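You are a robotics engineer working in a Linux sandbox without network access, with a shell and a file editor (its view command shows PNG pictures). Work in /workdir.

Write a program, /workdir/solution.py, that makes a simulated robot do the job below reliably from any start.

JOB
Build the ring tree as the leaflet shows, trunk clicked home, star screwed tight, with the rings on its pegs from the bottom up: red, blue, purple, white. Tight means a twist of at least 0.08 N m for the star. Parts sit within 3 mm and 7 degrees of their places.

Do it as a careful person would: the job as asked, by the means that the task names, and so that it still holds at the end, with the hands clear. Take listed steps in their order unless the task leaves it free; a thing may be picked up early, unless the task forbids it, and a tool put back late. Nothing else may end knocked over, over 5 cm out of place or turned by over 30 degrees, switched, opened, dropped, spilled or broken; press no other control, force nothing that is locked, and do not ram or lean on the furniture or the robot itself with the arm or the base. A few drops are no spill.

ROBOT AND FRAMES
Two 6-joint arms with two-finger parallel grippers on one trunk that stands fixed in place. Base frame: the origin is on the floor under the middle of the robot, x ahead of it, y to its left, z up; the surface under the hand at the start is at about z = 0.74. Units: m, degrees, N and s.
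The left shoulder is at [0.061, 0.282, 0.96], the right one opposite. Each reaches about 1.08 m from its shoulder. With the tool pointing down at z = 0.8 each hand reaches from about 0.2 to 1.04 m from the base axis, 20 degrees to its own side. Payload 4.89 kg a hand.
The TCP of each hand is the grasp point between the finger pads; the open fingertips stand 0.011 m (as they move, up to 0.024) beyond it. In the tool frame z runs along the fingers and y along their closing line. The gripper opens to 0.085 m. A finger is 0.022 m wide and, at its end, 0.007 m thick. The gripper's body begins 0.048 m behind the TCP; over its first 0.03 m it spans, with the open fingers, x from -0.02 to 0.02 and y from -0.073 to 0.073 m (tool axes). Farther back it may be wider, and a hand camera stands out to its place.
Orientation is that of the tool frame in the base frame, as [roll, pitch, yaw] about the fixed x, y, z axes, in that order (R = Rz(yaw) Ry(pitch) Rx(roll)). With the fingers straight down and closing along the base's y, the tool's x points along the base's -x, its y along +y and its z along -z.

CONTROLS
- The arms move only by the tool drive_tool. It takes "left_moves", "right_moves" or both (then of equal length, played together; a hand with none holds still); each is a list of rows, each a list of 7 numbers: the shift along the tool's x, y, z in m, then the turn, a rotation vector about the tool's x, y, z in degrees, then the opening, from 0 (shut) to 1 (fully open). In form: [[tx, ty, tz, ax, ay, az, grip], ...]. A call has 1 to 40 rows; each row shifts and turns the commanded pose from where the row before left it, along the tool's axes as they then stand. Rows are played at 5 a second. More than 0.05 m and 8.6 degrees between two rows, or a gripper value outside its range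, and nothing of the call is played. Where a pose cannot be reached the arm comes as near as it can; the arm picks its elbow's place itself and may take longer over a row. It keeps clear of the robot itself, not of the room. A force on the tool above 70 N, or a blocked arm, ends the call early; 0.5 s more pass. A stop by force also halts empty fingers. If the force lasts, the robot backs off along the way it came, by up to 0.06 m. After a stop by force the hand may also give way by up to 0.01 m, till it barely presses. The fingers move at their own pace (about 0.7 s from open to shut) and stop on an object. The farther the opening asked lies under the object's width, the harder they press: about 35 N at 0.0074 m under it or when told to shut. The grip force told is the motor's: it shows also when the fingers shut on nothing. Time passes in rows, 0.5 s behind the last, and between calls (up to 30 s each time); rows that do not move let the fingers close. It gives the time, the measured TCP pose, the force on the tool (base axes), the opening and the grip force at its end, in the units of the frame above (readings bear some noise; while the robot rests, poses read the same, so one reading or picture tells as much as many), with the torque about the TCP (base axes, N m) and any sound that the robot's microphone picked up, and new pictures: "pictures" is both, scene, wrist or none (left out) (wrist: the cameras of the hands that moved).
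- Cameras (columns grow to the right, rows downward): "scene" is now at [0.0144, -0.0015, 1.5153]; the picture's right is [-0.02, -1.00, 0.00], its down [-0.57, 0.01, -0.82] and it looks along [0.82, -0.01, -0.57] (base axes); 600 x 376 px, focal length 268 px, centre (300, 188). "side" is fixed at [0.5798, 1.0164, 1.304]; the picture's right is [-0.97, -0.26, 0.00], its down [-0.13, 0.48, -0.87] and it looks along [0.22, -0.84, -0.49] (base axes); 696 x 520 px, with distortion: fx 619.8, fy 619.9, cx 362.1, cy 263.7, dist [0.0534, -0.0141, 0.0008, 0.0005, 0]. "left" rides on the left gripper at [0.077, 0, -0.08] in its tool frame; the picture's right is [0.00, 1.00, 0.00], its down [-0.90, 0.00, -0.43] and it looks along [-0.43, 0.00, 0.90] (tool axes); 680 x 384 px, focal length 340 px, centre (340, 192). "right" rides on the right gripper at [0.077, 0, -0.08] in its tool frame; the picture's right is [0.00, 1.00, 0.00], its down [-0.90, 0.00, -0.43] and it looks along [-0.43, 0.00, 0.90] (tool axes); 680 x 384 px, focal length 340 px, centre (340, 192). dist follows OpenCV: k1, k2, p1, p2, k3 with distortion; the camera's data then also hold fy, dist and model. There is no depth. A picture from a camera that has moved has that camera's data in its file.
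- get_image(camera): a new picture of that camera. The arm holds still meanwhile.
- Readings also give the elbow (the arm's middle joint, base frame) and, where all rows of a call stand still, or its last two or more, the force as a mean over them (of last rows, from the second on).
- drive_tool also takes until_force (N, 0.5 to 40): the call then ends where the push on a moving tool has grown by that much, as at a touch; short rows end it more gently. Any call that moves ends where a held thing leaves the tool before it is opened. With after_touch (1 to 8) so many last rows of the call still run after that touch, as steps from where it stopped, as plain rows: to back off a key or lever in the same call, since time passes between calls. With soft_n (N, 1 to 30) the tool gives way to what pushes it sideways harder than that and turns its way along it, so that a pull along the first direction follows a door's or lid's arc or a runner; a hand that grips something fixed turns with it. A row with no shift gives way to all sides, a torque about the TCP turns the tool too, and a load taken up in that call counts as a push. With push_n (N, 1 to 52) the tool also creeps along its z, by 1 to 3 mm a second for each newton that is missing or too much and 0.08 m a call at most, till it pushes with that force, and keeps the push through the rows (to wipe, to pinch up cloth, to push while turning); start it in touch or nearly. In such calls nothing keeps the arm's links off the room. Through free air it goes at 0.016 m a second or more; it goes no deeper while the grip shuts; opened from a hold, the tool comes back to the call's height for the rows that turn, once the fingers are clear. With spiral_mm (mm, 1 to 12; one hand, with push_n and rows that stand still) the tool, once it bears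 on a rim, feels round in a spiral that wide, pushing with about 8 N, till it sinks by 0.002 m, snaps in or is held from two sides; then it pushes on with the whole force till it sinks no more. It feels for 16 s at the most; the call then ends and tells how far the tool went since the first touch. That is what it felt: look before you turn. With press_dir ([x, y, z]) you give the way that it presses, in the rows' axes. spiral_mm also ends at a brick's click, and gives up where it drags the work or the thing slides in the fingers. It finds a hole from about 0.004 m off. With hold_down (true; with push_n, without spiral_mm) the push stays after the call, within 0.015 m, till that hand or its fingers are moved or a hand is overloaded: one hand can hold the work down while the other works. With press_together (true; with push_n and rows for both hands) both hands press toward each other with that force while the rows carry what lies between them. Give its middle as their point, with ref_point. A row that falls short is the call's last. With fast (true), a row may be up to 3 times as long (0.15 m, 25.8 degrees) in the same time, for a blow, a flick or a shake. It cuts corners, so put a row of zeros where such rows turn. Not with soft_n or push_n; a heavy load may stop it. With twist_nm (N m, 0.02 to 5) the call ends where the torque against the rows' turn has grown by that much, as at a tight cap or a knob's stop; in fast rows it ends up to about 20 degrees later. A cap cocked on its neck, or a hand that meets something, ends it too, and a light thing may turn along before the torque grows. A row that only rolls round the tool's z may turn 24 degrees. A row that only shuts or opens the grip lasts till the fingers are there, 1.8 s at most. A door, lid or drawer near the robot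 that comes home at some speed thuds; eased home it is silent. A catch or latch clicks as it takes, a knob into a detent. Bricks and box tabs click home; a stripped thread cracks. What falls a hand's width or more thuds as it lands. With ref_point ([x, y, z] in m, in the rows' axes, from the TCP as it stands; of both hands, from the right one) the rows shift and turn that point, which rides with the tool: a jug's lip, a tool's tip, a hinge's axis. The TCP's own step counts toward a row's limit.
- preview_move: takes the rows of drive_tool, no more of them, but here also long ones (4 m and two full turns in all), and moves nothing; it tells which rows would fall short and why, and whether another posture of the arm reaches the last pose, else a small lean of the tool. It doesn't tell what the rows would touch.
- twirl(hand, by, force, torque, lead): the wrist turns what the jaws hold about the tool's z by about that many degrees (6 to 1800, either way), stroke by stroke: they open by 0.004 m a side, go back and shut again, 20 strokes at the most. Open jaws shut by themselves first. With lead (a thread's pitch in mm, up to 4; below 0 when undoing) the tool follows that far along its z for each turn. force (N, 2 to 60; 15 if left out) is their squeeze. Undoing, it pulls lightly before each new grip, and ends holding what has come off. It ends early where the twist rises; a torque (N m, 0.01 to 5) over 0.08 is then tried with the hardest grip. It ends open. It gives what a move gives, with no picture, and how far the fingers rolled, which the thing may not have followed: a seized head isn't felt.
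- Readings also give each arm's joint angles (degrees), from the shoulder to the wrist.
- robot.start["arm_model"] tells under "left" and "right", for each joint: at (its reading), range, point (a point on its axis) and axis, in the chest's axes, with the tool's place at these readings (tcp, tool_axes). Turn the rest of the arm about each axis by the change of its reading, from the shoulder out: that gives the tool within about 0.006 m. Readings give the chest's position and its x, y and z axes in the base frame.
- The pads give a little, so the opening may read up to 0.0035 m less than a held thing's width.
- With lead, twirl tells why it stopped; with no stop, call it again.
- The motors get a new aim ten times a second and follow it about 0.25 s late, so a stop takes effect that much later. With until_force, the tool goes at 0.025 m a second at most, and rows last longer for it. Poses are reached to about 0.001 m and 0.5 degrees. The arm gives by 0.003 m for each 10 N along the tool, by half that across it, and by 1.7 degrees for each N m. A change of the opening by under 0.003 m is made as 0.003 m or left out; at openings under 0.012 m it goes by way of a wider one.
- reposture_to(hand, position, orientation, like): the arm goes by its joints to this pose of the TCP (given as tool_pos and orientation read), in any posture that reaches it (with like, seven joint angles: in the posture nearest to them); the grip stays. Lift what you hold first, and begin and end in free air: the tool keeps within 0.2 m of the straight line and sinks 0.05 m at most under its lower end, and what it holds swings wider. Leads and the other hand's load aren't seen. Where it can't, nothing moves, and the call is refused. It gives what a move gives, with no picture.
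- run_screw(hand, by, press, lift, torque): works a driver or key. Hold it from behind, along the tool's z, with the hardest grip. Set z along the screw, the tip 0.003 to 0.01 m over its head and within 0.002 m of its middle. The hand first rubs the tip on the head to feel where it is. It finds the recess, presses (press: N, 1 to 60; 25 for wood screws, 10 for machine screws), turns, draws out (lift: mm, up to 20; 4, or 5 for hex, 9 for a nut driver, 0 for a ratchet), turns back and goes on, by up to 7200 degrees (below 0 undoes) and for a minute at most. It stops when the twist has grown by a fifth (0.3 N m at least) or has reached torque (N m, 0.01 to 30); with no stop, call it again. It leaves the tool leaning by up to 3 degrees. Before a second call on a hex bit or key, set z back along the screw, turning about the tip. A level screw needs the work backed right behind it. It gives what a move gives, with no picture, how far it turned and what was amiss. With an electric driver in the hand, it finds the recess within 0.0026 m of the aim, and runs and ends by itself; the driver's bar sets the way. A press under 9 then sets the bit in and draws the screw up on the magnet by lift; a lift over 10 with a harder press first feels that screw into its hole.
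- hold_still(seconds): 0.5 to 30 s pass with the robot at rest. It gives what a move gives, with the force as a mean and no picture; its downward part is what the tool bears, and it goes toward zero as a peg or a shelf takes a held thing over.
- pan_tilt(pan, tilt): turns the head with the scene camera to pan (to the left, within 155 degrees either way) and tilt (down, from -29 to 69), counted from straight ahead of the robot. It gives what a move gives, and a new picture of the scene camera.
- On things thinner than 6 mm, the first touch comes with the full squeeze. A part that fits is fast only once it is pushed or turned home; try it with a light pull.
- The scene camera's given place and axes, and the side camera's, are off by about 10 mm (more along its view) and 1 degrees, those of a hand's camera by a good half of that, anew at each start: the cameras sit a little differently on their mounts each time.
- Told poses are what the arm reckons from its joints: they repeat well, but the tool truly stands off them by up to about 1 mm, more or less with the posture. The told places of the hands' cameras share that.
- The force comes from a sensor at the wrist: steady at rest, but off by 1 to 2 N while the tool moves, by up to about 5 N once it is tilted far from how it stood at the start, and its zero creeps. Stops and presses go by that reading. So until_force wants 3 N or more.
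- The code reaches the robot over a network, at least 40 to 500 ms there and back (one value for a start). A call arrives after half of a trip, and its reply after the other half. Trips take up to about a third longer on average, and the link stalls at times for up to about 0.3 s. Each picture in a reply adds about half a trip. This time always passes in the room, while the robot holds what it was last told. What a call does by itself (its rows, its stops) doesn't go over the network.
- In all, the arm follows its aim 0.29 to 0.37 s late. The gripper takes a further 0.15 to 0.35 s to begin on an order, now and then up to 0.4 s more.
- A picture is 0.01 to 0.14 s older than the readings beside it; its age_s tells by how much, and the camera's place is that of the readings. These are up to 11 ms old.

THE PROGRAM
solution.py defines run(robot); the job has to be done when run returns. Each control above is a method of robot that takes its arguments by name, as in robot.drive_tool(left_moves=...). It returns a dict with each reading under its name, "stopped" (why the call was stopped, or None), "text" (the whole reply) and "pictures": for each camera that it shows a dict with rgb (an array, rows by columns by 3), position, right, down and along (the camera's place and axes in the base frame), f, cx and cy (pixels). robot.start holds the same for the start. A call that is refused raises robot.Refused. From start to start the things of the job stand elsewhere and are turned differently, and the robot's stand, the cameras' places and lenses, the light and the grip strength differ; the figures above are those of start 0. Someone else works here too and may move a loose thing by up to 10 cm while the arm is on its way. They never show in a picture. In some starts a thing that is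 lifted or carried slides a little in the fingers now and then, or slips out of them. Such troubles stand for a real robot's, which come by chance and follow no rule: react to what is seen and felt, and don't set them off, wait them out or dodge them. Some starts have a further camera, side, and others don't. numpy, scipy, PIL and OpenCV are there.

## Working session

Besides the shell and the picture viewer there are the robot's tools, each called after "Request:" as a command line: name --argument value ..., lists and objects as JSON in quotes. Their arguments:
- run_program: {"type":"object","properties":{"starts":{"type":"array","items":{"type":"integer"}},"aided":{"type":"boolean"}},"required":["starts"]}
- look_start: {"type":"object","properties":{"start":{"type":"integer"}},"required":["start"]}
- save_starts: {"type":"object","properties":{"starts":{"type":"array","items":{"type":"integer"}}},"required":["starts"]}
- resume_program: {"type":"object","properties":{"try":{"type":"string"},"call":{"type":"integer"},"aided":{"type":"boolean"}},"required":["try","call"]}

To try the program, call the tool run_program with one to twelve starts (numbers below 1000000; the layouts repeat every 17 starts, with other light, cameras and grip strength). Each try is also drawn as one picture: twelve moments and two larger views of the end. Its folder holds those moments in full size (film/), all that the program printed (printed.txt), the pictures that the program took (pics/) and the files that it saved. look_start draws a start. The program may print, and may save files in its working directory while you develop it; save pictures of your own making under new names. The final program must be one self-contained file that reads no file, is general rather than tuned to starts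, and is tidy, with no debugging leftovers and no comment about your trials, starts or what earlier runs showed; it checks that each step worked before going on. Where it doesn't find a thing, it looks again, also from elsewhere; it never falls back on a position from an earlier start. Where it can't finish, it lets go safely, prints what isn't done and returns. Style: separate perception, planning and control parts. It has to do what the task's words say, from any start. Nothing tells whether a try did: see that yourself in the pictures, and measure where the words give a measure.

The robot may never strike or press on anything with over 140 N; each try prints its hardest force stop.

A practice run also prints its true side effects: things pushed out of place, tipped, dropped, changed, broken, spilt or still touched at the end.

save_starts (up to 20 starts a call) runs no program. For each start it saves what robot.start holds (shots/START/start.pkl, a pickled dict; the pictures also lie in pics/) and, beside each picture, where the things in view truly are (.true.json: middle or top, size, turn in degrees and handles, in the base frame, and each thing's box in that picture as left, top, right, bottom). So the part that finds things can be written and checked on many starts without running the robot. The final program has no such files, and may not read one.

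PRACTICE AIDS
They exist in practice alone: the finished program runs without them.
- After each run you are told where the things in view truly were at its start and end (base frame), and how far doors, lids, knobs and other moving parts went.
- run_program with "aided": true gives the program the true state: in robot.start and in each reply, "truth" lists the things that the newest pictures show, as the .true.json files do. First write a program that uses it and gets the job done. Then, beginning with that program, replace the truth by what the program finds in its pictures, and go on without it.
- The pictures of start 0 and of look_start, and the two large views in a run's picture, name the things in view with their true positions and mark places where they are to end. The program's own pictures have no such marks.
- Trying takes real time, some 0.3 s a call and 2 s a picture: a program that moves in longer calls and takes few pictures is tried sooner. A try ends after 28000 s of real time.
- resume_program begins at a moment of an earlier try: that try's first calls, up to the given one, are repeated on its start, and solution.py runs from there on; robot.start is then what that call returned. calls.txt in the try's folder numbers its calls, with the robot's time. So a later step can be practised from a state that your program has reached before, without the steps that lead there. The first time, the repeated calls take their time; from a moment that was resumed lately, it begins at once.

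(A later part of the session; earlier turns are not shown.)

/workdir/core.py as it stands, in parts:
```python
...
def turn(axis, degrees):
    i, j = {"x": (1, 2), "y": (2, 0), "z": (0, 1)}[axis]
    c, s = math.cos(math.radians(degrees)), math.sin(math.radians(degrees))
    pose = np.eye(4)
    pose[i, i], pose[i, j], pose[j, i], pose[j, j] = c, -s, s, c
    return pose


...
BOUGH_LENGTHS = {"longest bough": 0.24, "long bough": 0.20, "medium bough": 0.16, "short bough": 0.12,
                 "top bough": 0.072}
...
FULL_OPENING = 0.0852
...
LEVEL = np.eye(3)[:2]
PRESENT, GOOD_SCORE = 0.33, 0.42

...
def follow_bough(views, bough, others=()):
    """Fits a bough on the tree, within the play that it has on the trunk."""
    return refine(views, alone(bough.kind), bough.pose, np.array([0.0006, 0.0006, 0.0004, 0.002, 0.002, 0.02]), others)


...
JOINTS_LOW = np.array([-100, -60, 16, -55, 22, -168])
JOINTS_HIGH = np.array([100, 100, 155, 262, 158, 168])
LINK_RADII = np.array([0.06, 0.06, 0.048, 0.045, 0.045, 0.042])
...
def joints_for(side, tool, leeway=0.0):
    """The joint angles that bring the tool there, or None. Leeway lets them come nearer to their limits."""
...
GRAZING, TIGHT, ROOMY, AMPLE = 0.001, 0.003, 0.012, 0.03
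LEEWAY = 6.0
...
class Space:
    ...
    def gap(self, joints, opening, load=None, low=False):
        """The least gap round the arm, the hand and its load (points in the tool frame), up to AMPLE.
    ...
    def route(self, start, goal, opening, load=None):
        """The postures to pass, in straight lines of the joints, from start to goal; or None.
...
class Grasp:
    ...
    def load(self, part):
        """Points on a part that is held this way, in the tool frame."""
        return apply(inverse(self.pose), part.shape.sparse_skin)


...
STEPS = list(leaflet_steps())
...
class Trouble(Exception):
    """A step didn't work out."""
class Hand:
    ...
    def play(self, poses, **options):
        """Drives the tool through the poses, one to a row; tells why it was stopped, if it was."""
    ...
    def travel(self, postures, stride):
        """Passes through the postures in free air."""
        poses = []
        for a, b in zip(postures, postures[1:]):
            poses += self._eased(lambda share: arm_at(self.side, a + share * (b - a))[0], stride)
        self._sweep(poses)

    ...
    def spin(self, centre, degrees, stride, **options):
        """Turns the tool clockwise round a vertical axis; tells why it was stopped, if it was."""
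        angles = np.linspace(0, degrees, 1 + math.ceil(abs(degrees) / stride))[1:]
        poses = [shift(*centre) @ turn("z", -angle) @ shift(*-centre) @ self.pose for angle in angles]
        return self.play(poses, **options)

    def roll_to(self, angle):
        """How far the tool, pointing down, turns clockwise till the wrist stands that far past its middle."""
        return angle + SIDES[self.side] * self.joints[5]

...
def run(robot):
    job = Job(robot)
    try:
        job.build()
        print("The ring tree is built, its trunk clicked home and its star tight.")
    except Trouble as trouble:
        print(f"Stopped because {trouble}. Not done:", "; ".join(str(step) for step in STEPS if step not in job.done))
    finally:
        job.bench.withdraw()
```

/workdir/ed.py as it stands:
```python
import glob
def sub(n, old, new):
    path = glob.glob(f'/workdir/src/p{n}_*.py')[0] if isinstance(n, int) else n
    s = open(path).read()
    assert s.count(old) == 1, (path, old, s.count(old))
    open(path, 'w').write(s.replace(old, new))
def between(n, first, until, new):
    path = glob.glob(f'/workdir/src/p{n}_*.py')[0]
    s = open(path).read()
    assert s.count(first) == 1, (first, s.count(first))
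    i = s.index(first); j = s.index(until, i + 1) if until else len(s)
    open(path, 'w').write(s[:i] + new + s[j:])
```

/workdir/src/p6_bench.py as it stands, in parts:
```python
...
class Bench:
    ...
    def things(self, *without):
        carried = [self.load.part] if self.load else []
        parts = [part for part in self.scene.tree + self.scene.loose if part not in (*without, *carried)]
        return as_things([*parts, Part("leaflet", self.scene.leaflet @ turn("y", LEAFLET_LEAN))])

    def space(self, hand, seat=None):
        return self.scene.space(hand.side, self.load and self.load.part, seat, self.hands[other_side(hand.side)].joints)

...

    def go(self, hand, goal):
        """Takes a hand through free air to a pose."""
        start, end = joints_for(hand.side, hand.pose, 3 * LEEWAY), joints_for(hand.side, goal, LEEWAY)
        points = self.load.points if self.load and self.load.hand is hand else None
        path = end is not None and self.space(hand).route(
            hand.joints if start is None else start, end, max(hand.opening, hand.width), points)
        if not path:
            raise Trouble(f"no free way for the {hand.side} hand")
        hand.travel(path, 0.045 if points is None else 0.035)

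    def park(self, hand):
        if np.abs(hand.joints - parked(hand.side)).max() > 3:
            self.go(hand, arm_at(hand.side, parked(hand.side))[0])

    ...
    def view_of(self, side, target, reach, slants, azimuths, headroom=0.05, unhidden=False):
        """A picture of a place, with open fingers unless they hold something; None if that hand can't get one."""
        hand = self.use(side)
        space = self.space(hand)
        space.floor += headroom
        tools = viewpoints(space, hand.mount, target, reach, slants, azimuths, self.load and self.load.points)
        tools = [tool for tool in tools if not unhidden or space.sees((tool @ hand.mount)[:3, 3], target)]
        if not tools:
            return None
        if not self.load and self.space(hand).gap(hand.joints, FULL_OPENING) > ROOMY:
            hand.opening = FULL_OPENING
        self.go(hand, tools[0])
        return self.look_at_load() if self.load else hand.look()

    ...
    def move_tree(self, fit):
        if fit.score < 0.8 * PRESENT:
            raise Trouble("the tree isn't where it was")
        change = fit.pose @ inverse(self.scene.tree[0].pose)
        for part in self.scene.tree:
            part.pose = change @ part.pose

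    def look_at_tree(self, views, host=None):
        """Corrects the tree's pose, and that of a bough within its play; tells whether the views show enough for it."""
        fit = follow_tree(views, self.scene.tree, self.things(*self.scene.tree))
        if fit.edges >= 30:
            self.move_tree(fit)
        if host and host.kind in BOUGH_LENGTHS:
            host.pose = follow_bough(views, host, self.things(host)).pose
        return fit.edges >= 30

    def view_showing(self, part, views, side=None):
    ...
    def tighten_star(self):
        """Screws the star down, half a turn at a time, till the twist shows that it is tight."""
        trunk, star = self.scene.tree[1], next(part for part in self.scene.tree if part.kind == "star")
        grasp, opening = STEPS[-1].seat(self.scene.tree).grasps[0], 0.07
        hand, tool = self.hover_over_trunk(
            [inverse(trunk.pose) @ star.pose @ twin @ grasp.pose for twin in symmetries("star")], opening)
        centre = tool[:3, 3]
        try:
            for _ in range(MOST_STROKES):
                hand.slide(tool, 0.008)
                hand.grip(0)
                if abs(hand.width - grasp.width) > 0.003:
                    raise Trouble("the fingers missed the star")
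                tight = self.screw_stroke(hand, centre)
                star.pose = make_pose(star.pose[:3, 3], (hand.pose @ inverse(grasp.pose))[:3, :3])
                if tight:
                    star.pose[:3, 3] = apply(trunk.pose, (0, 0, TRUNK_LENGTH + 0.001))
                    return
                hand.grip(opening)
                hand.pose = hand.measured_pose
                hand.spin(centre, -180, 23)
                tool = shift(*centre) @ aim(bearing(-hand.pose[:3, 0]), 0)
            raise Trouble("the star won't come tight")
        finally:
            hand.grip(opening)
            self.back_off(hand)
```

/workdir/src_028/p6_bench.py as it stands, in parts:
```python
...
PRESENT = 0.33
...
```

```bash
cd /workdir && rm -rf src_029 && cp -r src src_029 && python3 - <<'E'
from ed import *
sub(3,"JOINTS_HIGH = np.array([100, 100, 155, 262, 158, 168])","JOINTS_HIGH = np.array([100, 100, 155, 262, 142, 168])")
sub(5,'''    def roll_to(self, angle):''','''    def roll(self, degrees):
        """Turns the empty hand quickly round its own axis."""
        angles = np.linspace(0, degrees, 1 + math.ceil(abs(degrees) / 23))[1:]
        self.play([self.pose @ turn("z", angle) for angle in angles])

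    def roll_to(self, angle):''')
sub(6,"                hand.spin(centre, -180, 23)\n","                hand.roll(-180)\n")
sub(6,'''        if fit.edges >= 30:
            self.move_tree(fit)
        if host and host.kind in BOUGH_LENGTHS:
            host.pose = follow_bough(views, host, self.things(host)).pose
        return fit.edges >= 30
''','''        enough = fit.edges >= (30 if fit.score >= TREE_SCORE else 70)
        if enough:
            self.move_tree(fit)
        if host and host.kind in BOUGH_LENGTHS:
            host.pose = follow_bough(views, host, self.things(host)).pose
        return enough
''')
sub(6,"        if fit.score < 0.8 * PRESENT:\n","        if fit.score < TREE_SCORE:\n")
sub(2,"PRESENT, GOOD_SCORE = 0.33, 0.42","TREE_SCORE, PRESENT, GOOD_SCORE = 0.26, 0.33, 0.42")
between(6,'    def go(self, hand, goal):','    def park(self, hand):','''    def try_to_go(self, hand, goal):
        """Takes a hand through free air to a pose; tells whether there was a way."""
        start, end = joints_for(hand.side, hand.pose, 3 * LEEWAY), joints_for(hand.side, goal, LEEWAY)
        points = self.load.points if self.load and self.load.hand is hand else None
        path = end is not None and self.space(hand).route(
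            hand.joints if start is None else start, end, max(hand.opening, hand.width), points)
        if path:
            hand.travel(path, 0.045 if points is None else 0.035)
        return bool(path)

    def go(self, hand, goal):
        if not self.try_to_go(hand, goal):
            raise Trouble(f"no free way for the {hand.side} hand")

''')
sub(6,'''        if not tools:
            return None
        if not self.load and self.space(hand).gap(hand.joints, FULL_OPENING) > ROOMY:
            hand.opening = FULL_OPENING
        self.go(hand, tools[0])
        return''','''        if tools and not self.load and self.space(hand).gap(hand.joints, FULL_OPENING) > ROOMY:
            hand.opening = FULL_OPENING
        if not any(self.try_to_go(hand, tool) for tool in tools[:2]):
            return None
        return''')
sub(7,'''        print(f"Stopped because {trouble}. Not done:", "; ".join(str(step) for step in STEPS if step not in job.done))
''','''        undone = [str(step) for step in STEPS if step not in job.done] or ["the last look at the tree"]
        print(f"Stopped because {trouble}. Not done:", "; ".join(undone))
''')
E
./build.sh dev_log.py; grep -n "def view_of" -A14 src/p6_bench.py
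python3 - <<'E'
import glob
seen={}
for d in sorted(glob.glob('/workdir/runs/02[789]_*'),reverse=True):
    seen.setdefault(int(d.split('start')[1])%17,d.replace('/workdir/',''))
L=[seen[k] for k in sorted(seen)]
print(len(L)); open('/tmp/l1','w').write(' '.join(L[::2])); open('/tmp/l2','w').write(' '.join(L[1::2]))
E
(OMP_NUM_THREADS=1 python3 t32.py $(cat /tmp/l1) > /tmp/o1 2>&1 &  OMP_NUM_THREADS=1 python3 t32.py $(cat /tmp/l2) > /tmp/o2 2>&1; wait); cat /tmp/o1 /tmp/o2
```

```text
82:    def view_of(self, side, target, reach, slants, azimuths, headroom=0.05, unhidden=False):
83-        """A picture of a place, with open fingers unless they hold something; None if that hand can't get one."""
84-        hand = self.use(side)
85-        space = self.space(hand)
86-        space.floor += headroom
87-        tools = viewpoints(space, hand.mount, target, reach, slants, azimuths, self.load and self.load.points)
88-        tools = [tool for tool in tools if not unhidden or space.sees((tool @ hand.mount)[:3, 3], target)]
89-        if tools and not self.load and self.space(hand).gap(hand.joints, FULL_OPENING) > ROOMY:
90-            hand.opening = FULL_OPENING
91-        if not any(self.try_to_go(hand, tool) for tool in tools[:2]):
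92-            return None
93-        return self.look_at_load() if self.load else hand.look()
94-
95-    def views_round(self, target, reach, side=None, unhidden=False):
96-        """Up to three pictures of a place from different directions, by that hand or else the nearer one first."""
17
runs/029_start68 0 [0.779 0.178] [0.779 0.178] t 49 route t 14 segs 1.4 PRE star:l124/5.9>[ 0.75 -0.18] . . . . . . long :l0/2.5>[0.74 0.47] . . . . . . . . . . . . . star:r61/2.7>[ 0.71 -0.14] .
runs/028_start53 2 [0.876 0.196] [0.824 0.211] t 45 route t 12 segs 1.5 base:l0/0.1>[0.82 0.21] . . . . . . . . . . . . . . . . . . . star:r99/5.1>[ 0.72 -0.04] star:r61/3.1>[ 0.7  -0.01] .
runs/029_start72 4 [0.724 0.181] [0.724 0.181] t 37 route t 11 segs 1.4 . . . . . . . . . . . . . . . . . . . star:r61/2.6>[ 0.7 -0.1] .
runs/029_start74 6 [0.767 0.21 ] [0.767 0.21 ] t 46 route t 12 segs 1.4 . . . . . . . . . . . . . . . . . . . star:r51/2.8>[ 0.71 -0.15] .
runs/029_start76 8 [0.867 0.207] [0.821 0.206] t 41 route t 12 segs 1.6 base:l0/0.0>[0.82 0.21] . . . . . . . . . . . . . . . . . . . star:r99/5.0>[ 0.69 -0.18] star:r61/3.1>[ 0.7  -0.15] .
runs/028_start61 10 [0.743 0.158] [0.743 0.158] t 53 route t 14 segs 1.5 . . . . . . . . . . . . . . . . . . . star:r99/4.7>[ 0.72 -0.11] star:r61/2.7>[ 0.69 -0.09] .
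runs/029_start80 12 [0.903 0.14 ] [0.806 0.157] t 40 route t 12 segs 1.3 base:l0/0.4>[0.81 0.16] . . . . . . . . . . . . . . . . . . . star:r99/5.0>[ 0.72 -0.09] star:r61/3.0>[ 0.7  -0.07] .
runs/029_start82 14 [0.901 0.105] [0.801 0.146] t 42 route t 16 segs 1.5 PRE ring:r0/1.1>[ 0.76 -0.08] base:l20/0.4>[0.8  0.15] . . . . . . long :l15/1.9 . . . . . ring:r55/2.8 . . . . . . star:r61/2.9>[ 0.7  -0.14] .
runs/029_start84 16 [0.849 0.302] [0.849 0.302] t 44 route t 14 segs 1.8 . . . . . . . . . . . . ring:l55/2.7 . . . . . . star:l99/4.7>[0.72 0.06] star:l61/3.0>[0.7  0.08] .
runs/028_start52 1 [0.764 0.246] [0.764 0.246] t 35 route t 12 segs 1.5 . . . . . . . . . . . . . . . . . . . star:r51/2.8>[ 0.7  -0.01] .
runs/028_start54 3 [0.849 0.237] [0.849 0.237] t 30 route t 11 segs 1.7 . . . . . . . . . . . . . . . . . . . star:r61/3.5>[0.7  0.01] .
runs/028_start56 5 [0.763 0.246] [0.763 0.246] t 36 route t 11 segs 1.5 . . . . . . long :l15/2.0 . . . . . . . . . . . . star:r61/2.8>[ 0.7  -0.08] .
runs/029_start75 7 [ 0.945 -0.005] [ 0.754 -0.051] t 47 route t 12 segs 1.3 PRE trunk:l68/2.2>[0.58 0.25] base:r35/0.6>[ 0.75 -0.05] . . . . . . . . . . . . . . . . . . . star:l74/5.2>[0.73 0.22] star:l61/2.9>[0.69 0.2 ] .
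runs/029_start77 9 [0.657 0.22 ] [0.657 0.22 ] t 48 route t 15 segs 1.4 . . longe:l40/4.7 . . . . . . . . . . . . . . . . star:l99/4.5>[ 0.74 -0.1 ] star:r61/2.7>[ 0.71 -0.09] .
runs/028_start62 11 [0.77  0.014] [0.754 0.047] t 42 route t 15 segs 1.5 base:l0/0.0>[0.75 0.05] . . . . . . . . . . . . . . . . . . . star:r61/3.6>[ 0.71 -0.21] .
runs/028_start64 13 [0.801 0.281] [0.801 0.281] t 43 route t 13 segs 1.6 PRE ring:l15/1.4>[0.7  0.11] . . . . . . . . . . . . . . . . . . . star:r61/2.7>[ 0.7  -0.08] .
runs/029_start83 15 [0.839 0.214] [0.839 0.214] t 40 route t 12 segs 1.6 . . . . . . . . ring:r0/1.3>[ 0.7  -0.12] . . . . . . . . . . . star:r61/3.3>[ 0.7  -0.01] .
```

Request:
run_program --starts '[86,87,88,90,95,96,98,100,97,92,94,101]'

```text
start 86: the program ran to its end; ended at 1403 s after 567 calls; force stops 0; side effects: none; picture: runs/031_start86/film.png
truly, at the start (base frame, m): tree base middle [0.764, 0.247, 0.765], turned 28.0 degrees; wooden bead middle [0.631, -0.054, 0.753], turned 154.0 degrees; longest bough middle [0.919, 0.395, 0.757], turned 77.0 degrees; red ring middle [0.881, 0.032, 0.745], turned -42.0 degrees; red ring middle [0.737, -0.129, 0.745], turned 146.0 degrees; wooden bead middle [0.905, 0.23, 0.753], turned -74.0 degrees; long bough middle [0.719, 0.548, 0.757], turned -9.0 degrees; blue ring middle [0.63, -0.171, 0.745], turned 123.0 degrees; blue ring middle [0.716, 0.044, 0.745], turned 167.0 degrees; wooden bead middle [0.942, 0.004, 0.753], turned 174.0 degrees; medium bough middle [0.553, 0.351, 0.757], turned -101.0 degrees; purple ring middle [0.747, -0.005, 0.745], turned 109.0 degrees; purple ring middle [0.749, -0.061, 0.745], turned -1.0 degrees; wooden bead middle [0.632, 0.106, 0.753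], turned 52.0 degrees; short bough middle [0.726, 0.433, 0.757], turned 64.0 degrees; white ring middle [0.563, 0.228, 0.745], turned -35.0 degrees
truly, at the end (base frame, m): tree base middle [0.764, 0.247, 0.765], turned 28.0 degrees; wooden bead middle [0.763, 0.247, 0.917], turned -179.0 degrees; longest bough middle [0.764, 0.247, 0.833], turned 118.0 degrees; red ring middle [0.718, 0.333, 0.833], turned -74.0 degrees; red ring middle [0.811, 0.16, 0.833], turned 178.0 degrees; wooden bead middle [0.763, 0.247, 0.803], turned -32.0 degrees; long bough middle [0.764, 0.246, 0.871], turned 29.0 degrees; blue ring middle [0.833, 0.283, 0.871], turned 151.0 degrees; blue ring middle [0.697, 0.21, 0.871], turned 178.0 degrees; wooden bead middle [0.763, 0.246, 0.879], turned -175.0 degrees; medium bough middle [0.764, 0.246, 0.909], turned 118.0 degrees; purple ring middle [0.792, 0.196, 0.909], turned 93.0 degrees; purple ring middle [0.736, 0.297, 0.909], turned -2.0 degrees; wooden bead middle [0.764, 0.247, 0.841], turned 70.0 degrees; short bough middle [0.764, 0.247, 0.947], turned 28.0 degrees; white ring middle [0.796, 0.265, 0.947], turned -31.0 degrees
The ring tree is built, its trunk clicked home and its star tight.

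start 87: the program ran to its end; ended at 1823 s after 639 calls; force stops 0; side effects: none; picture: runs/031_start87/film.png
truly, at the start (base frame, m): tree base middle [0.876, 0.196, 0.765], turned -117.0 degrees; wooden bead middle [0.642, 0.171, 0.753], turned 175.0 degrees; longest bough middle [0.7, 0.49, 0.757], turned -90.0 degrees; red ring middle [0.614, 0.045, 0.745], turned -154.0 degrees; red ring middle [0.587, 0.115, 0.745], turned -27.0 degrees; wooden bead middle [0.957, -0.035, 0.753], turned 109.0 degrees; long bough middle [0.898, 0.408, 0.757], turned -99.0 degrees; blue ring middle [0.809, -0.256, 0.745], turned -111.0 degrees; blue ring middle [0.691, 0.233, 0.745], turned 69.0 degrees; wooden bead middle [0.716, 0.004, 0.753], turned -118.0 degrees; medium bough middle [0.597, 0.549, 0.757], turned -45.0 degrees; purple ring middle [0.635, -0.126, 0.745], turned -36.0 degrees; purple ring middle [0.535, -0.196, 0.745], turned 4.0 degrees; wooden bead middle [0.697, 0.085, 0.753], turned -153.0 degrees; short bough middle [0.797, 0.399, 0.757], turned 76.0 degrees; white ring middle [0.918, 0.068, 0.745], turned 14.0 degrees
truly, at the end (base frame, m): tree base middle [0.825, 0.226, 0.765], turned -118.0 degrees; wooden bead middle [0.825, 0.225, 0.841], turned -179.0 degrees; longest bough middle [0.825, 0.226, 0.833], turned -119.0 degrees; red ring middle [0.779, 0.14, 0.833], turned -139.0 degrees; red ring middle [0.873, 0.312, 0.833], turned 1.0 degrees; wooden bead middle [0.825, 0.226, 0.917], turned 137.0 degrees; long bough middle [0.825, 0.226, 0.871], turned -28.0 degrees; blue ring middle [0.894, 0.191, 0.871], turned -31.0 degrees; blue ring middle [0.758, 0.262, 0.871], turned 93.0 degrees; wooden bead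 middle [0.825, 0.227, 0.879], turned -89.0 degrees; medium bough middle [0.825, 0.226, 0.909], turned 61.0 degrees; purple ring middle [0.798, 0.176, 0.909], turned 32.0 degrees; purple ring middle [0.853, 0.277, 0.909], turned 76.0 degrees; wooden bead middle [0.824, 0.225, 0.803], turned -133.0 degrees; short bough middle [0.825, 0.226, 0.947], turned 151.0 degrees; white ring middle [0.793, 0.243, 0.947], turned 0.0 degrees
The ring tree is built, its trunk clicked home and its star tight.

start 88: the program ran to its end; ended at 1277 s after 514 calls; force stops 0; side effects: none; picture: runs/031_start88/film.png
truly, at the start (base frame, m): tree base middle [0.848, 0.237, 0.765], turned 137.0 degrees; wooden bead middle [0.715, 0.023, 0.753], turned -99.0 degrees; longest bough middle [0.63, 0.535, 0.757], turned 35.0 degrees; red ring middle [0.94, 0.02, 0.745], turned -104.0 degrees; red ring middle [0.697, 0.141, 0.745], turned -33.0 degrees; wooden bead middle [0.649, -0.155, 0.753], turned -52.0 degrees; long bough middle [0.793, 0.456, 0.757], turned -95.0 degrees; blue ring middle [0.81, -0.008, 0.745], turned -134.0 degrees; blue ring middle [0.917, 0.093, 0.745], turned 143.0 degrees; wooden bead middle [0.52, 0.127, 0.753], turned -24.0 degrees; medium bough middle [0.636, 0.312, 0.757], turned 104.0 degrees; purple ring middle [0.76, -0.07, 0.745], turned 60.0 degrees; purple ring middle [0.816, 0.102, 0.745], turned 122.0 degrees; wooden bead middle [0.793, 0.046, 0.753], turned -139.0 degrees; short bough middle [0.906, 0.552, 0.757], turned -60.0 degrees; white ring middle [0.708, 0.188, 0.745], turned 151.0 degrees
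truly, at the end (base frame, m): tree base middle [0.847, 0.237, 0.765], turned 136.0 degrees; wooden bead middle [0.847, 0.237, 0.841], turned -88.0 degrees; longest bough middle [0.847, 0.238, 0.833], turned 46.0 degrees; red ring middle [0.779, 0.167, 0.833], turned -104.0 degrees; red ring middle [0.917, 0.308, 0.833], turned 13.0 degrees; wooden bead middle [0.847, 0.238, 0.955], turned -30.0 degrees; long bough middle [0.848, 0.237, 0.871], turned 136.0 degrees; blue ring middle [0.904, 0.184, 0.871], turned -133.0 degrees; blue ring middle [0.793, 0.292, 0.871], turned 142.0 degrees; wooden bead middle [0.847, 0.237, 0.879], turned 0.0 degrees; medium bough middle [0.847, 0.237, 0.909], turned -134.0 degrees; purple ring middle [0.888, 0.279, 0.909], turned 106.0 degrees; purple ring middle [0.808, 0.196, 0.909], turned 168.0 degrees; wooden bead middle [0.848, 0.237, 0.803], turned -124.0 degrees; short bough middle [0.847, 0.238, 0.947], turned -44.0 degrees; white ring middle [0.875, 0.212, 0.947], turned 124.0 degrees
The ring tree is built, its trunk clicked home and its star tight.

start 90: the program ran to its end; ended at 1403 s after 549 calls; force stops 0; side effects: none; picture: runs/031_start90/film.png
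truly, at the start (base frame, m): tree base middle [0.762, 0.246, 0.765], turned 111.0 degrees; wooden bead middle [0.801, 0.017, 0.753], turned 103.0 degrees; longest bough middle [0.693, 0.511, 0.757], turned -89.0 degrees; red ring middle [0.66, 0.118, 0.745], turned 84.0 degrees; red ring middle [0.629, 0.178, 0.745], turned 27.0 degrees; wooden bead middle [0.572, 0.187, 0.753], turned 130.0 degrees; long bough middle [0.945, 0.408, 0.757], turned -101.0 degrees; blue ring middle [0.626, -0.234, 0.745], turned -93.0 degrees; blue ring middle [0.932, 0.133, 0.745], turned 26.0 degrees; wooden bead middle [0.613, -0.014, 0.753], turned 167.0 degrees; medium bough middle [0.599, 0.341, 0.757], turned -118.0 degrees; purple ring middle [0.827, -0.069, 0.745], turned -92.0 degrees; purple ring middle [0.617, 0.035, 0.745], turned 127.0 degrees; wooden bead middle [0.729, 0.068, 0.753], turned -142.0 degrees; short bough middle [0.747, 0.461, 0.757], turned -86.0 degrees; white ring middle [0.851, -0.019, 0.745], turned 111.0 degrees
truly, at the end (base frame, m): tree base middle [0.762, 0.246, 0.765], turned 111.0 degrees; wooden bead middle [0.762, 0.245, 0.879], turned 125.0 degrees; longest bough middle [0.762, 0.246, 0.833], turned -69.0 degrees; red ring middle [0.798, 0.155, 0.833], turned 88.0 degrees; red ring middle [0.729, 0.337, 0.833], turned 52.0 degrees; wooden bead middle [0.763, 0.246, 0.841], turned 125.0 degrees; long bough middle [0.763, 0.245, 0.871], turned -160.0 degrees; blue ring middle [0.69, 0.218, 0.871], turned -55.0 degrees; blue ring middle [0.835, 0.272, 0.871], turned 46.0 degrees; wooden bead middle [0.762, 0.246, 0.917], turned -176.0 degrees; medium bough middle [0.762, 0.246, 0.909], turned 111.0 degrees; purple ring middle [0.742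, 0.3, 0.909], turned -71.0 degrees; purple ring middle [0.783, 0.191, 0.909], turned 143.0 degrees; wooden bead middle [0.762, 0.245, 0.803], turned -127.0 degrees; short bough middle [0.763, 0.246, 0.947], turned 21.0 degrees; white ring middle [0.799, 0.26, 0.947], turned 133.0 degrees
The ring tree is built, its trunk clicked home and its star tight.

start 95: the program ran to its end; ended at 1570 s after 612 calls; force stops 0; side effects: none; picture: runs/031_start95/film.png
truly, at the start (base frame, m): tree base middle [0.742, 0.158, 0.765], turned -83.0 degrees; wooden bead middle [0.94, 0.108, 0.753], turned 19.0 degrees; longest bough middle [0.714, 0.447, 0.757], turned -68.0 degrees; red ring middle [0.652, -0.02, 0.745], turned -34.0 degrees; red ring middle [0.856, 0.037, 0.745], turned -50.0 degrees; wooden bead middle [0.574, -0.044, 0.753], turned 7.0 degrees; long bough middle [0.833, 0.358, 0.757], turned 92.0 degrees; blue ring middle [0.987, -0.092, 0.745], turned -81.0 degrees; blue ring middle [0.615, 0.159, 0.745], turned 177.0 degrees; wooden bead middle [0.926, -0.184, 0.753], turned -147.0 degrees; medium bough middle [0.602, 0.398, 0.757], turned 76.0 degrees; purple ring middle [0.669, 0.031, 0.745], turned 46.0 degrees; purple ring middle [0.824, -0.113, 0.745], turned -53.0 degrees; wooden bead middle [0.761, -0.129, 0.753], turned 166.0 degrees; short bough middle [0.967, 0.503, 0.757], turned 171.0 degrees; white ring middle [0.92, 0.042, 0.745], turned -126.0 degrees
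truly, at the end (base frame, m): tree base middle [0.742, 0.158, 0.765], turned -84.0 degrees; wooden bead middle [0.743, 0.159, 0.841], turned 24.0 degrees; longest bough middle [0.743, 0.159, 0.833], turned -84.0 degrees; red ring middle [0.754, 0.062, 0.833], turned -42.0 degrees; red ring middle [0.733, 0.256, 0.833], turned -44.0 degrees; wooden bead middle [0.743, 0.159, 0.879], turned 21.0 degrees; long bough middle [0.742, 0.159, 0.871], turned 6.0 degrees; blue ring middle [0.819, 0.166, 0.871], turned 7.0 degrees; blue ring middle [0.663, 0.151, 0.871], turned -178.0 degrees; wooden bead middle [0.743, 0.159, 0.955], turned -115.0 degrees; medium bough middle [0.742, 0.158, 0.909], turned -84.0 degrees; purple ring middle [0.748, 0.1, 0.909], turned 6.0 degrees; purple ring middle [0.737, 0.215, 0.909], turned -68.0 degrees; wooden bead middle [0.743, 0.159, 0.917], turned -162.0 degrees; short bough middle [0.743, 0.158, 0.947], turned -174.0 degrees; white ring middle [0.782, 0.163, 0.947], turned -128.0 degrees
The ring tree is built, its trunk clicked home and its star tight.

start 96: the program ran to its end; ended at 827 s after 309 calls; force stops 0; side effects: none; picture: runs/031_start96/film.png
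truly, at the start (base frame, m): tree base middle [0.769, 0.014, 0.765], turned 160.0 degrees; wooden bead middle [0.623, 0.17, 0.753], turned 54.0 degrees; longest bough middle [0.807, 0.328, 0.757], turned -93.0 degrees; red ring middle [0.952, 0.136, 0.745], turned 155.0 degrees; red ring middle [0.877, -0.12, 0.745], turned 42.0 degrees; wooden bead middle [0.757, -0.215, 0.753], turned 65.0 degrees; long bough middle [0.91, 0.327, 0.757], turned 100.0 degrees; blue ring middle [0.696, -0.126, 0.745], turned 42.0 degrees; blue ring middle [0.914, -0.212, 0.745], turned -96.0 degrees; wooden bead middle [0.589, 0.068, 0.753], turned -71.0 degrees; medium bough middle [0.612, 0.314, 0.757], turned -89.0 degrees; purple ring middle [0.925, 0.038, 0.745], turned 83.0 degrees; purple ring middle [0.834, -0.297, 0.745], turned -4.0 degrees; wooden bead middle [0.643, 0.014, 0.753], turned -11.0 degrees; short bough middle [0.909, 0.187, 0.757], turned 5.0 degrees; white ring middle [0.735, 0.178, 0.745], turned -121.0 degrees
truly, at the end (base frame, m): tree base middle [0.755, 0.044, 0.765], turned 161.0 degrees; wooden bead middle [0.623, 0.17, 0.753], turned 54.0 degrees; longest bough middle [0.807, 0.328, 0.757], turned -93.0 degrees; red ring middle [0.952, 0.136, 0.745], turned 155.0 degrees; red ring middle [0.877, -0.12, 0.745], turned 42.0 degrees; wooden bead middle [0.757, -0.215, 0.753], turned 65.0 degrees; long bough middle [0.91, 0.327, 0.757], turned 100.0 degrees; blue ring middle [0.696, -0.126, 0.745], turned 42.0 degrees; blue ring middle [0.914, -0.212, 0.745], turned -96.0 degrees; wooden bead middle [0.589, 0.068, 0.753], turned -71.0 degrees; medium bough middle [0.612, 0.314, 0.757], turned -89.0 degrees; purple ring middle [0.925, 0.038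, 0.745], turned 83.0 degrees; purple ring middle [0.834, -0.297, 0.745], turned -4.0 degrees; wooden bead middle [0.643, 0.014, 0.753], turned -11.0 degrees; short bough middle [0.909, 0.187, 0.757], turned 5.0 degrees; white ring middle [0.735, 0.178, 0.745], turned -121.0 degrees
Stopped because a move of the left hand was stopped: the arm fell short. Not done: trunk on the base; bead on the trunk; longest bough on the trunk; red ring on the longest bough; red ring on the longest bough; bead on the trunk; long bough on the trunk; blue ring on the long bough; blue ring on the long bough; bead on the trunk; medium bough on the trunk; purple ring on the medium bough; purple ring on the medium bough; bead on the trunk; short bough on the trunk; white ring on the short bough; white ring on the short bough; bead on the trunk; top bough on the trunk; star on the trunk

start 98: the program ran to its end; ended at 1519 s after 571 calls; force stops 0; side effects: none; picture: runs/031_start98/film.png
truly, at the start (base frame, m): tree base middle [0.8, 0.28, 0.765], turned 5.0 degrees; wooden bead middle [0.954, 0.106, 0.753], turned -68.0 degrees; longest bough middle [0.758, 0.579, 0.757], turned -89.0 degrees; red ring middle [0.763, 0.401, 0.745], turned -130.0 degrees; red ring middle [0.633, 0.086, 0.745], turned 164.0 degrees; wooden bead middle [0.692, -0.062, 0.753], turned -41.0 degrees; long bough middle [0.911, 0.506, 0.757], turned -12.0 degrees; blue ring middle [0.672, -0.175, 0.745], turned 28.0 degrees; blue ring middle [0.869, 0.067, 0.745], turned 23.0 degrees; wooden bead middle [0.579, -0.065, 0.753], turned 114.0 degrees; medium bough middle [0.648, 0.53, 0.757], turned -93.0 degrees; purple ring middle [0.973, 0.196, 0.745], turned 35.0 degrees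; purple ring middle [0.724, -0.129, 0.745], turned -33.0 degrees; wooden bead middle [0.915, 0.228, 0.753], turned 59.0 degrees; short bough middle [0.955, 0.339, 0.757], turned -51.0 degrees; white ring middle [0.631, 0.254, 0.745], turned -81.0 degrees
truly, at the end (base frame, m): tree base middle [0.802, 0.282, 0.765], turned 1.0 degrees; wooden bead middle [0.803, 0.283, 0.841], turned -101.0 degrees; longest bough middle [0.802, 0.282, 0.833], turned 91.0 degrees; red ring middle [0.801, 0.38, 0.833], turned -135.0 degrees; red ring middle [0.805, 0.185, 0.833], turned 166.0 degrees; wooden bead middle [0.801, 0.282, 0.917], turned -21.0 degrees; long bough middle [0.803, 0.283, 0.871], turned 1.0 degrees; blue ring middle [0.879, 0.284, 0.871], turned 29.0 degrees; blue ring middle [0.726, 0.281, 0.871], turned 1.0 degrees; wooden bead middle [0.803, 0.283, 0.955], turned 147.0 degrees; medium bough middle [0.803, 0.282, 0.909], turned 91.0 degrees; purple ring middle [0.805, 0.224, 0.909], turned -14.0 degrees; purple ring middle [0.802, 0.339, 0.909], turned -58.0 degrees; wooden bead middle [0.802, 0.281, 0.803], turned 26.0 degrees; short bough middle [0.802, 0.282, 0.947], turned 1.0 degrees; white ring middle [0.839, 0.283, 0.947], turned -86.0 degrees
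The ring tree is built, its trunk clicked home and its star tight.

start 100: the program ran to its end; ended at 1317 s after 547 calls; force stops 0; side effects: none; picture: runs/031_start100/film.png
truly, at the start (base frame, m): tree base middle [0.84, 0.214, 0.765], turned 168.0 degrees; wooden bead middle [0.818, 0.358, 0.753], turned 23.0 degrees; longest bough middle [0.787, 0.576, 0.757], turned -112.0 degrees; red ring middle [0.993, 0.261, 0.745], turned -171.0 degrees; red ring middle [0.861, 0.079, 0.745], turned 133.0 degrees; wooden bead middle [0.629, 0.111, 0.753], turned 49.0 degrees; long bough middle [1.031, 0.57, 0.757], turned -45.0 degrees; blue ring middle [0.797, -0.258, 0.745], turned -146.0 degrees; blue ring middle [0.698, 0.12, 0.745], turned 146.0 degrees; wooden bead middle [0.796, 0.063, 0.753], turned 152.0 degrees; medium bough middle [0.607, 0.397, 0.757], turned 71.0 degrees; purple ring middle [0.624, 0.058, 0.745], turned 6.0 degrees; purple ring middle [0.901, -0.069, 0.745], turned 154.0 degrees; wooden bead middle [0.965, 0.003, 0.753], turned -127.0 degrees; short bough middle [0.953, 0.353, 0.757], turned -173.0 degrees; white ring middle [0.662, 0.287, 0.745], turned -6.0 degrees
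truly, at the end (base frame, m): tree base middle [0.84, 0.214, 0.765], turned 168.0 degrees; wooden bead middle [0.84, 0.214, 0.803], turned 1.0 degrees; longest bough middle [0.84, 0.214, 0.833], turned 78.0 degrees; red ring middle [0.818, 0.119, 0.833], turned -148.0 degrees; red ring middle [0.862, 0.31, 0.833], turned 58.0 degrees; wooden bead middle [0.841, 0.213, 0.879], turned 54.0 degrees; long bough middle [0.84, 0.214, 0.871], turned -12.0 degrees; blue ring middle [0.917, 0.199, 0.871], turned -84.0 degrees; blue ring middle [0.764, 0.231, 0.871], turned 164.0 degrees; wooden bead middle [0.839, 0.214, 0.841], turned 144.0 degrees; medium bough middle [0.84, 0.214, 0.909], turned -105.0 degrees; purple ring middle [0.827, 0.158, 0.909], turned 68.0 degrees; purple ring middle [0.856, 0.269, 0.909], turned 112.0 degrees; wooden bead middle [0.84, 0.213, 0.917], turned -111.0 degrees; short bough middle [0.84, 0.213, 0.947], turned 167.0 degrees; white ring middle [0.877, 0.206, 0.947], turned -12.0 degrees
The ring tree is built, its trunk clicked home and its star tight.

start 97: the program ran to its end; ended at 1492 s after 590 calls; force stops 0; side effects: none; picture: runs/031_start97/film.png
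truly, at the start (base frame, m): tree base middle [0.904, 0.14, 0.765], turned 29.0 degrees; wooden bead middle [0.581, 0.016, 0.753], turned -122.0 degrees; longest bough middle [0.752, 0.508, 0.757], turned -124.0 degrees; red ring middle [0.717, -0.09, 0.745], turned 98.0 degrees; red ring middle [0.863, 0.004, 0.745], turned -156.0 degrees; wooden bead middle [0.685, 0.188, 0.753], turned 167.0 degrees; long bough middle [0.88, 0.408, 0.757], turned 100.0 degrees; blue ring middle [0.798, -0.266, 0.745], turned 77.0 degrees; blue ring middle [0.808, -0.005, 0.745], turned -148.0 degrees; wooden bead middle [0.71, -0.149, 0.753], turned -127.0 degrees; medium bough middle [0.717, 0.318, 0.757], turned 38.0 degrees; purple ring middle [1.005, -0.11, 0.745], turned 161.0 degrees; purple ring middle [0.708, -0.246, 0.745], turned 53.0 degrees; wooden bead middle [0.569, 0.202, 0.753], turned -110.0 degrees; short bough middle [0.966, 0.423, 0.757], turned 73.0 degrees; white ring middle [0.955, -0.101, 0.745], turned 162.0 degrees
truly, at the end (base frame, m): tree base middle [0.808, 0.156, 0.765], turned 29.0 degrees; wooden bead middle [0.808, 0.156, 0.917], turned -116.0 degrees; longest bough middle [0.808, 0.157, 0.833], turned 119.0 degrees; red ring middle [0.856, 0.072, 0.833], turned 120.0 degrees; red ring middle [0.759, 0.241, 0.833], turned -172.0 degrees; wooden bead middle [0.807, 0.156, 0.803], turned 163.0 degrees; long bough middle [0.807, 0.156, 0.871], turned -151.0 degrees; blue ring middle [0.877, 0.193, 0.871], turned 46.0 degrees; blue ring middle [0.738, 0.119, 0.871], turned -135.0 degrees; wooden bead middle [0.808, 0.157, 0.955], turned -92.0 degrees; medium bough middle [0.808, 0.156, 0.909], turned -62.0 degrees; purple ring middle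 [0.834, 0.105, 0.909], turned -155.0 degrees; purple ring middle [0.781, 0.207, 0.909], turned 84.0 degrees; wooden bead middle [0.807, 0.156, 0.879], turned -121.0 degrees; short bough middle [0.807, 0.156, 0.947], turned 29.0 degrees; white ring middle [0.774, 0.138, 0.947], turned 173.0 degrees
The ring tree is built, its trunk clicked home and its star tight.

start 92: the program ran to its end; ended at 1469 s after 559 calls; force stops 0; side effects: none; picture: runs/031_start92/film.png
truly, at the start (base frame, m): tree base middle [0.943, -0.006, 0.765], turned 94.0 degrees; wooden bead middle [0.591, 0.385, 0.753], turned -177.0 degrees; longest bough middle [0.741, 0.532, 0.757], turned -99.0 degrees; red ring middle [0.773, 0.202, 0.745], turned 151.0 degrees; red ring middle [0.814, 0.151, 0.745], turned 149.0 degrees; wooden bead middle [0.785, 0.05, 0.753], turned 126.0 degrees; long bough middle [0.902, 0.535, 0.757], turned 85.0 degrees; blue ring middle [0.832, -0.143, 0.745], turned 151.0 degrees; blue ring middle [0.915, 0.308, 0.745], turned 72.0 degrees; wooden bead middle [0.644, 0.191, 0.753], turned 49.0 degrees; medium bough middle [0.784, 0.326, 0.757], turned 32.0 degrees; purple ring middle [0.655, 0.354, 0.745], turned 122.0 degrees; purple ring middle [0.619, -0.182, 0.745], turned 17.0 degrees; wooden bead middle [0.703, 0.198, 0.753], turned -106.0 degrees; short bough middle [0.82, 0.584, 0.757], turned -76.0 degrees; white ring middle [0.971, 0.378, 0.745], turned -101.0 degrees
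truly, at the end (base frame, m): tree base middle [0.756, -0.053, 0.765], turned 94.0 degrees; wooden bead middle [0.756, -0.053, 0.955], turned 153.0 degrees; longest bough middle [0.756, -0.053, 0.833], turned 94.0 degrees; red ring middle [0.762, -0.151, 0.833], turned 124.0 degrees; red ring middle [0.751, 0.044, 0.833], turned 137.0 degrees; wooden bead middle [0.755, -0.053, 0.803], turned 151.0 degrees; long bough middle [0.756, -0.053, 0.871], turned 4.0 degrees; blue ring middle [0.678, -0.058, 0.871], turned -161.0 degrees; blue ring middle [0.834, -0.049, 0.871], turned 46.0 degrees; wooden bead middle [0.756, -0.052, 0.917], turned 34.0 degrees; medium bough middle [0.756, -0.053, 0.909], turned -86.0 degrees; purple ring middle [0.752, 0.005, 0.909], turned 66.0 degrees; purple ring middle [0.759, -0.111, 0.909], turned 64.0 degrees; wooden bead middle [0.756, -0.052, 0.879], turned -129.0 degrees; short bough middle [0.756, -0.053, 0.947], turned -177.0 degrees; white ring middle [0.719, -0.055, 0.947], turned -127.0 degrees
The ring tree is built, its trunk clicked home and its star tight.

start 94: the program ran to its end; ended at 1319 s after 522 calls; force stops 0; side effects: none; picture: runs/031_start94/film.png
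truly, at the start (base frame, m): tree base middle [0.656, 0.22, 0.765], turned -158.0 degrees; wooden bead middle [0.889, 0.307, 0.753], turned -17.0 degrees; longest bough middle [1.013, 0.524, 0.757], turned -94.0 degrees; red ring middle [0.743, -0.041, 0.745], turned 10.0 degrees; red ring middle [0.919, -0.128, 0.745], turned 18.0 degrees; wooden bead middle [0.936, 0.068, 0.753], turned 142.0 degrees; long bough middle [0.947, 0.392, 0.757], turned -88.0 degrees; blue ring middle [0.807, 0.054, 0.745], turned -175.0 degrees; blue ring middle [0.833, 0.198, 0.745], turned -111.0 degrees; wooden bead middle [0.989, 0.043, 0.753], turned 180.0 degrees; medium bough middle [0.82, 0.546, 0.757], turned -28.0 degrees; purple ring middle [0.979, 0.142, 0.745], turned 161.0 degrees; purple ring middle [0.82, 0.13, 0.745], turned 163.0 degrees; wooden bead middle [0.914, -0.053, 0.753], turned 34.0 degrees; short bough middle [0.663, 0.404, 0.757], turned -57.0 degrees; white ring middle [0.882, 0.069, 0.745], turned 138.0 degrees
truly, at the end (base frame, m): tree base middle [0.655, 0.219, 0.765], turned -159.0 degrees; wooden bead middle [0.655, 0.219, 0.803], turned -28.0 degrees; longest bough middle [0.655, 0.219, 0.833], turned -69.0 degrees; red ring middle [0.621, 0.31, 0.833], turned 51.0 degrees; red ring middle [0.691, 0.128, 0.833], turned 35.0 degrees; wooden bead middle [0.655, 0.219, 0.841], turned 162.0 degrees; long bough middle [0.656, 0.219, 0.871], turned 21.0 degrees; blue ring middle [0.728, 0.247, 0.871], turned -100.0 degrees; blue ring middle [0.583, 0.192, 0.871], turned 126.0 degrees; wooden bead middle [0.655, 0.219, 0.917], turned -144.0 degrees; medium bough middle [0.655, 0.219, 0.909], turned -69.0 degrees; purple ring middle [0.633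, 0.274, 0.909], turned 172.0 degrees; purple ring middle [0.675, 0.165, 0.909], turned 140.0 degrees; wooden bead middle [0.655, 0.219, 0.879], turned 60.0 degrees; short bough middle [0.655, 0.219, 0.947], turned 21.0 degrees; white ring middle [0.691, 0.233, 0.947], turned -159.0 degrees
The ring tree is built, its trunk clicked home and its star tight.

start 101: the program ran to its end; ended at 1318 s after 533 calls; force stops 0; side effects: none; picture: runs/031_start101/film.png
truly, at the start (base frame, m): tree base middle [0.847, 0.301, 0.765], turned -92.0 degrees; wooden bead middle [0.97, 0.324, 0.753], turned 69.0 degrees; longest bough middle [0.763, 0.554, 0.757], turned -77.0 degrees; red ring middle [0.675, 0.151, 0.745], turned -115.0 degrees; red ring middle [0.952, 0.183, 0.745], turned 62.0 degrees; wooden bead middle [0.731, 0.183, 0.753], turned -135.0 degrees; long bough middle [0.966, 0.542, 0.757], turned -112.0 degrees; blue ring middle [0.848, 0.03, 0.745], turned -102.0 degrees; blue ring middle [0.883, 0.08, 0.745], turned 106.0 degrees; wooden bead middle [0.633, -0.023, 0.753], turned -4.0 degrees; medium bough middle [0.654, 0.6, 0.757], turned -75.0 degrees; purple ring middle [0.994, 0.256, 0.745], turned 82.0 degrees; purple ring middle [0.637, 0.062, 0.745], turned -7.0 degrees; wooden bead middle [0.889, 0.192, 0.753], turned -24.0 degrees; short bough middle [0.85, 0.631, 0.757], turned -79.0 degrees; white ring middle [0.625, 0.197, 0.745], turned -23.0 degrees
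truly, at the end (base frame, m): tree base middle [0.847, 0.301, 0.765], turned -92.0 degrees; wooden bead middle [0.847, 0.301, 0.841], turned 131.0 degrees; longest bough middle [0.848, 0.302, 0.833], turned 87.0 degrees; red ring middle [0.844, 0.205, 0.833], turned -116.0 degrees; red ring middle [0.853, 0.399, 0.833], turned 56.0 degrees; wooden bead middle [0.847, 0.301, 0.879], turned -137.0 degrees; long bough middle [0.847, 0.302, 0.871], turned 178.0 degrees; blue ring middle [0.926, 0.3, 0.871], turned -62.0 degrees; blue ring middle [0.771, 0.304, 0.871], turned 119.0 degrees; wooden bead middle [0.846, 0.301, 0.917], turned 20.0 degrees; medium bough middle [0.848, 0.301, 0.909], turned 88.0 degrees; purple ring middle [0.851, 0.358, 0.909], turned 66.0 degrees; purple ring middle [0.846, 0.243, 0.909], turned -62.0 degrees; wooden bead middle [0.848, 0.302, 0.803], turned -19.0 degrees; short bough middle [0.847, 0.301, 0.947], turned 178.0 degrees; white ring middle [0.81, 0.302, 0.947], turned -4.0 degrees
The ring tree is built, its trunk clicked home and its star tight.
```

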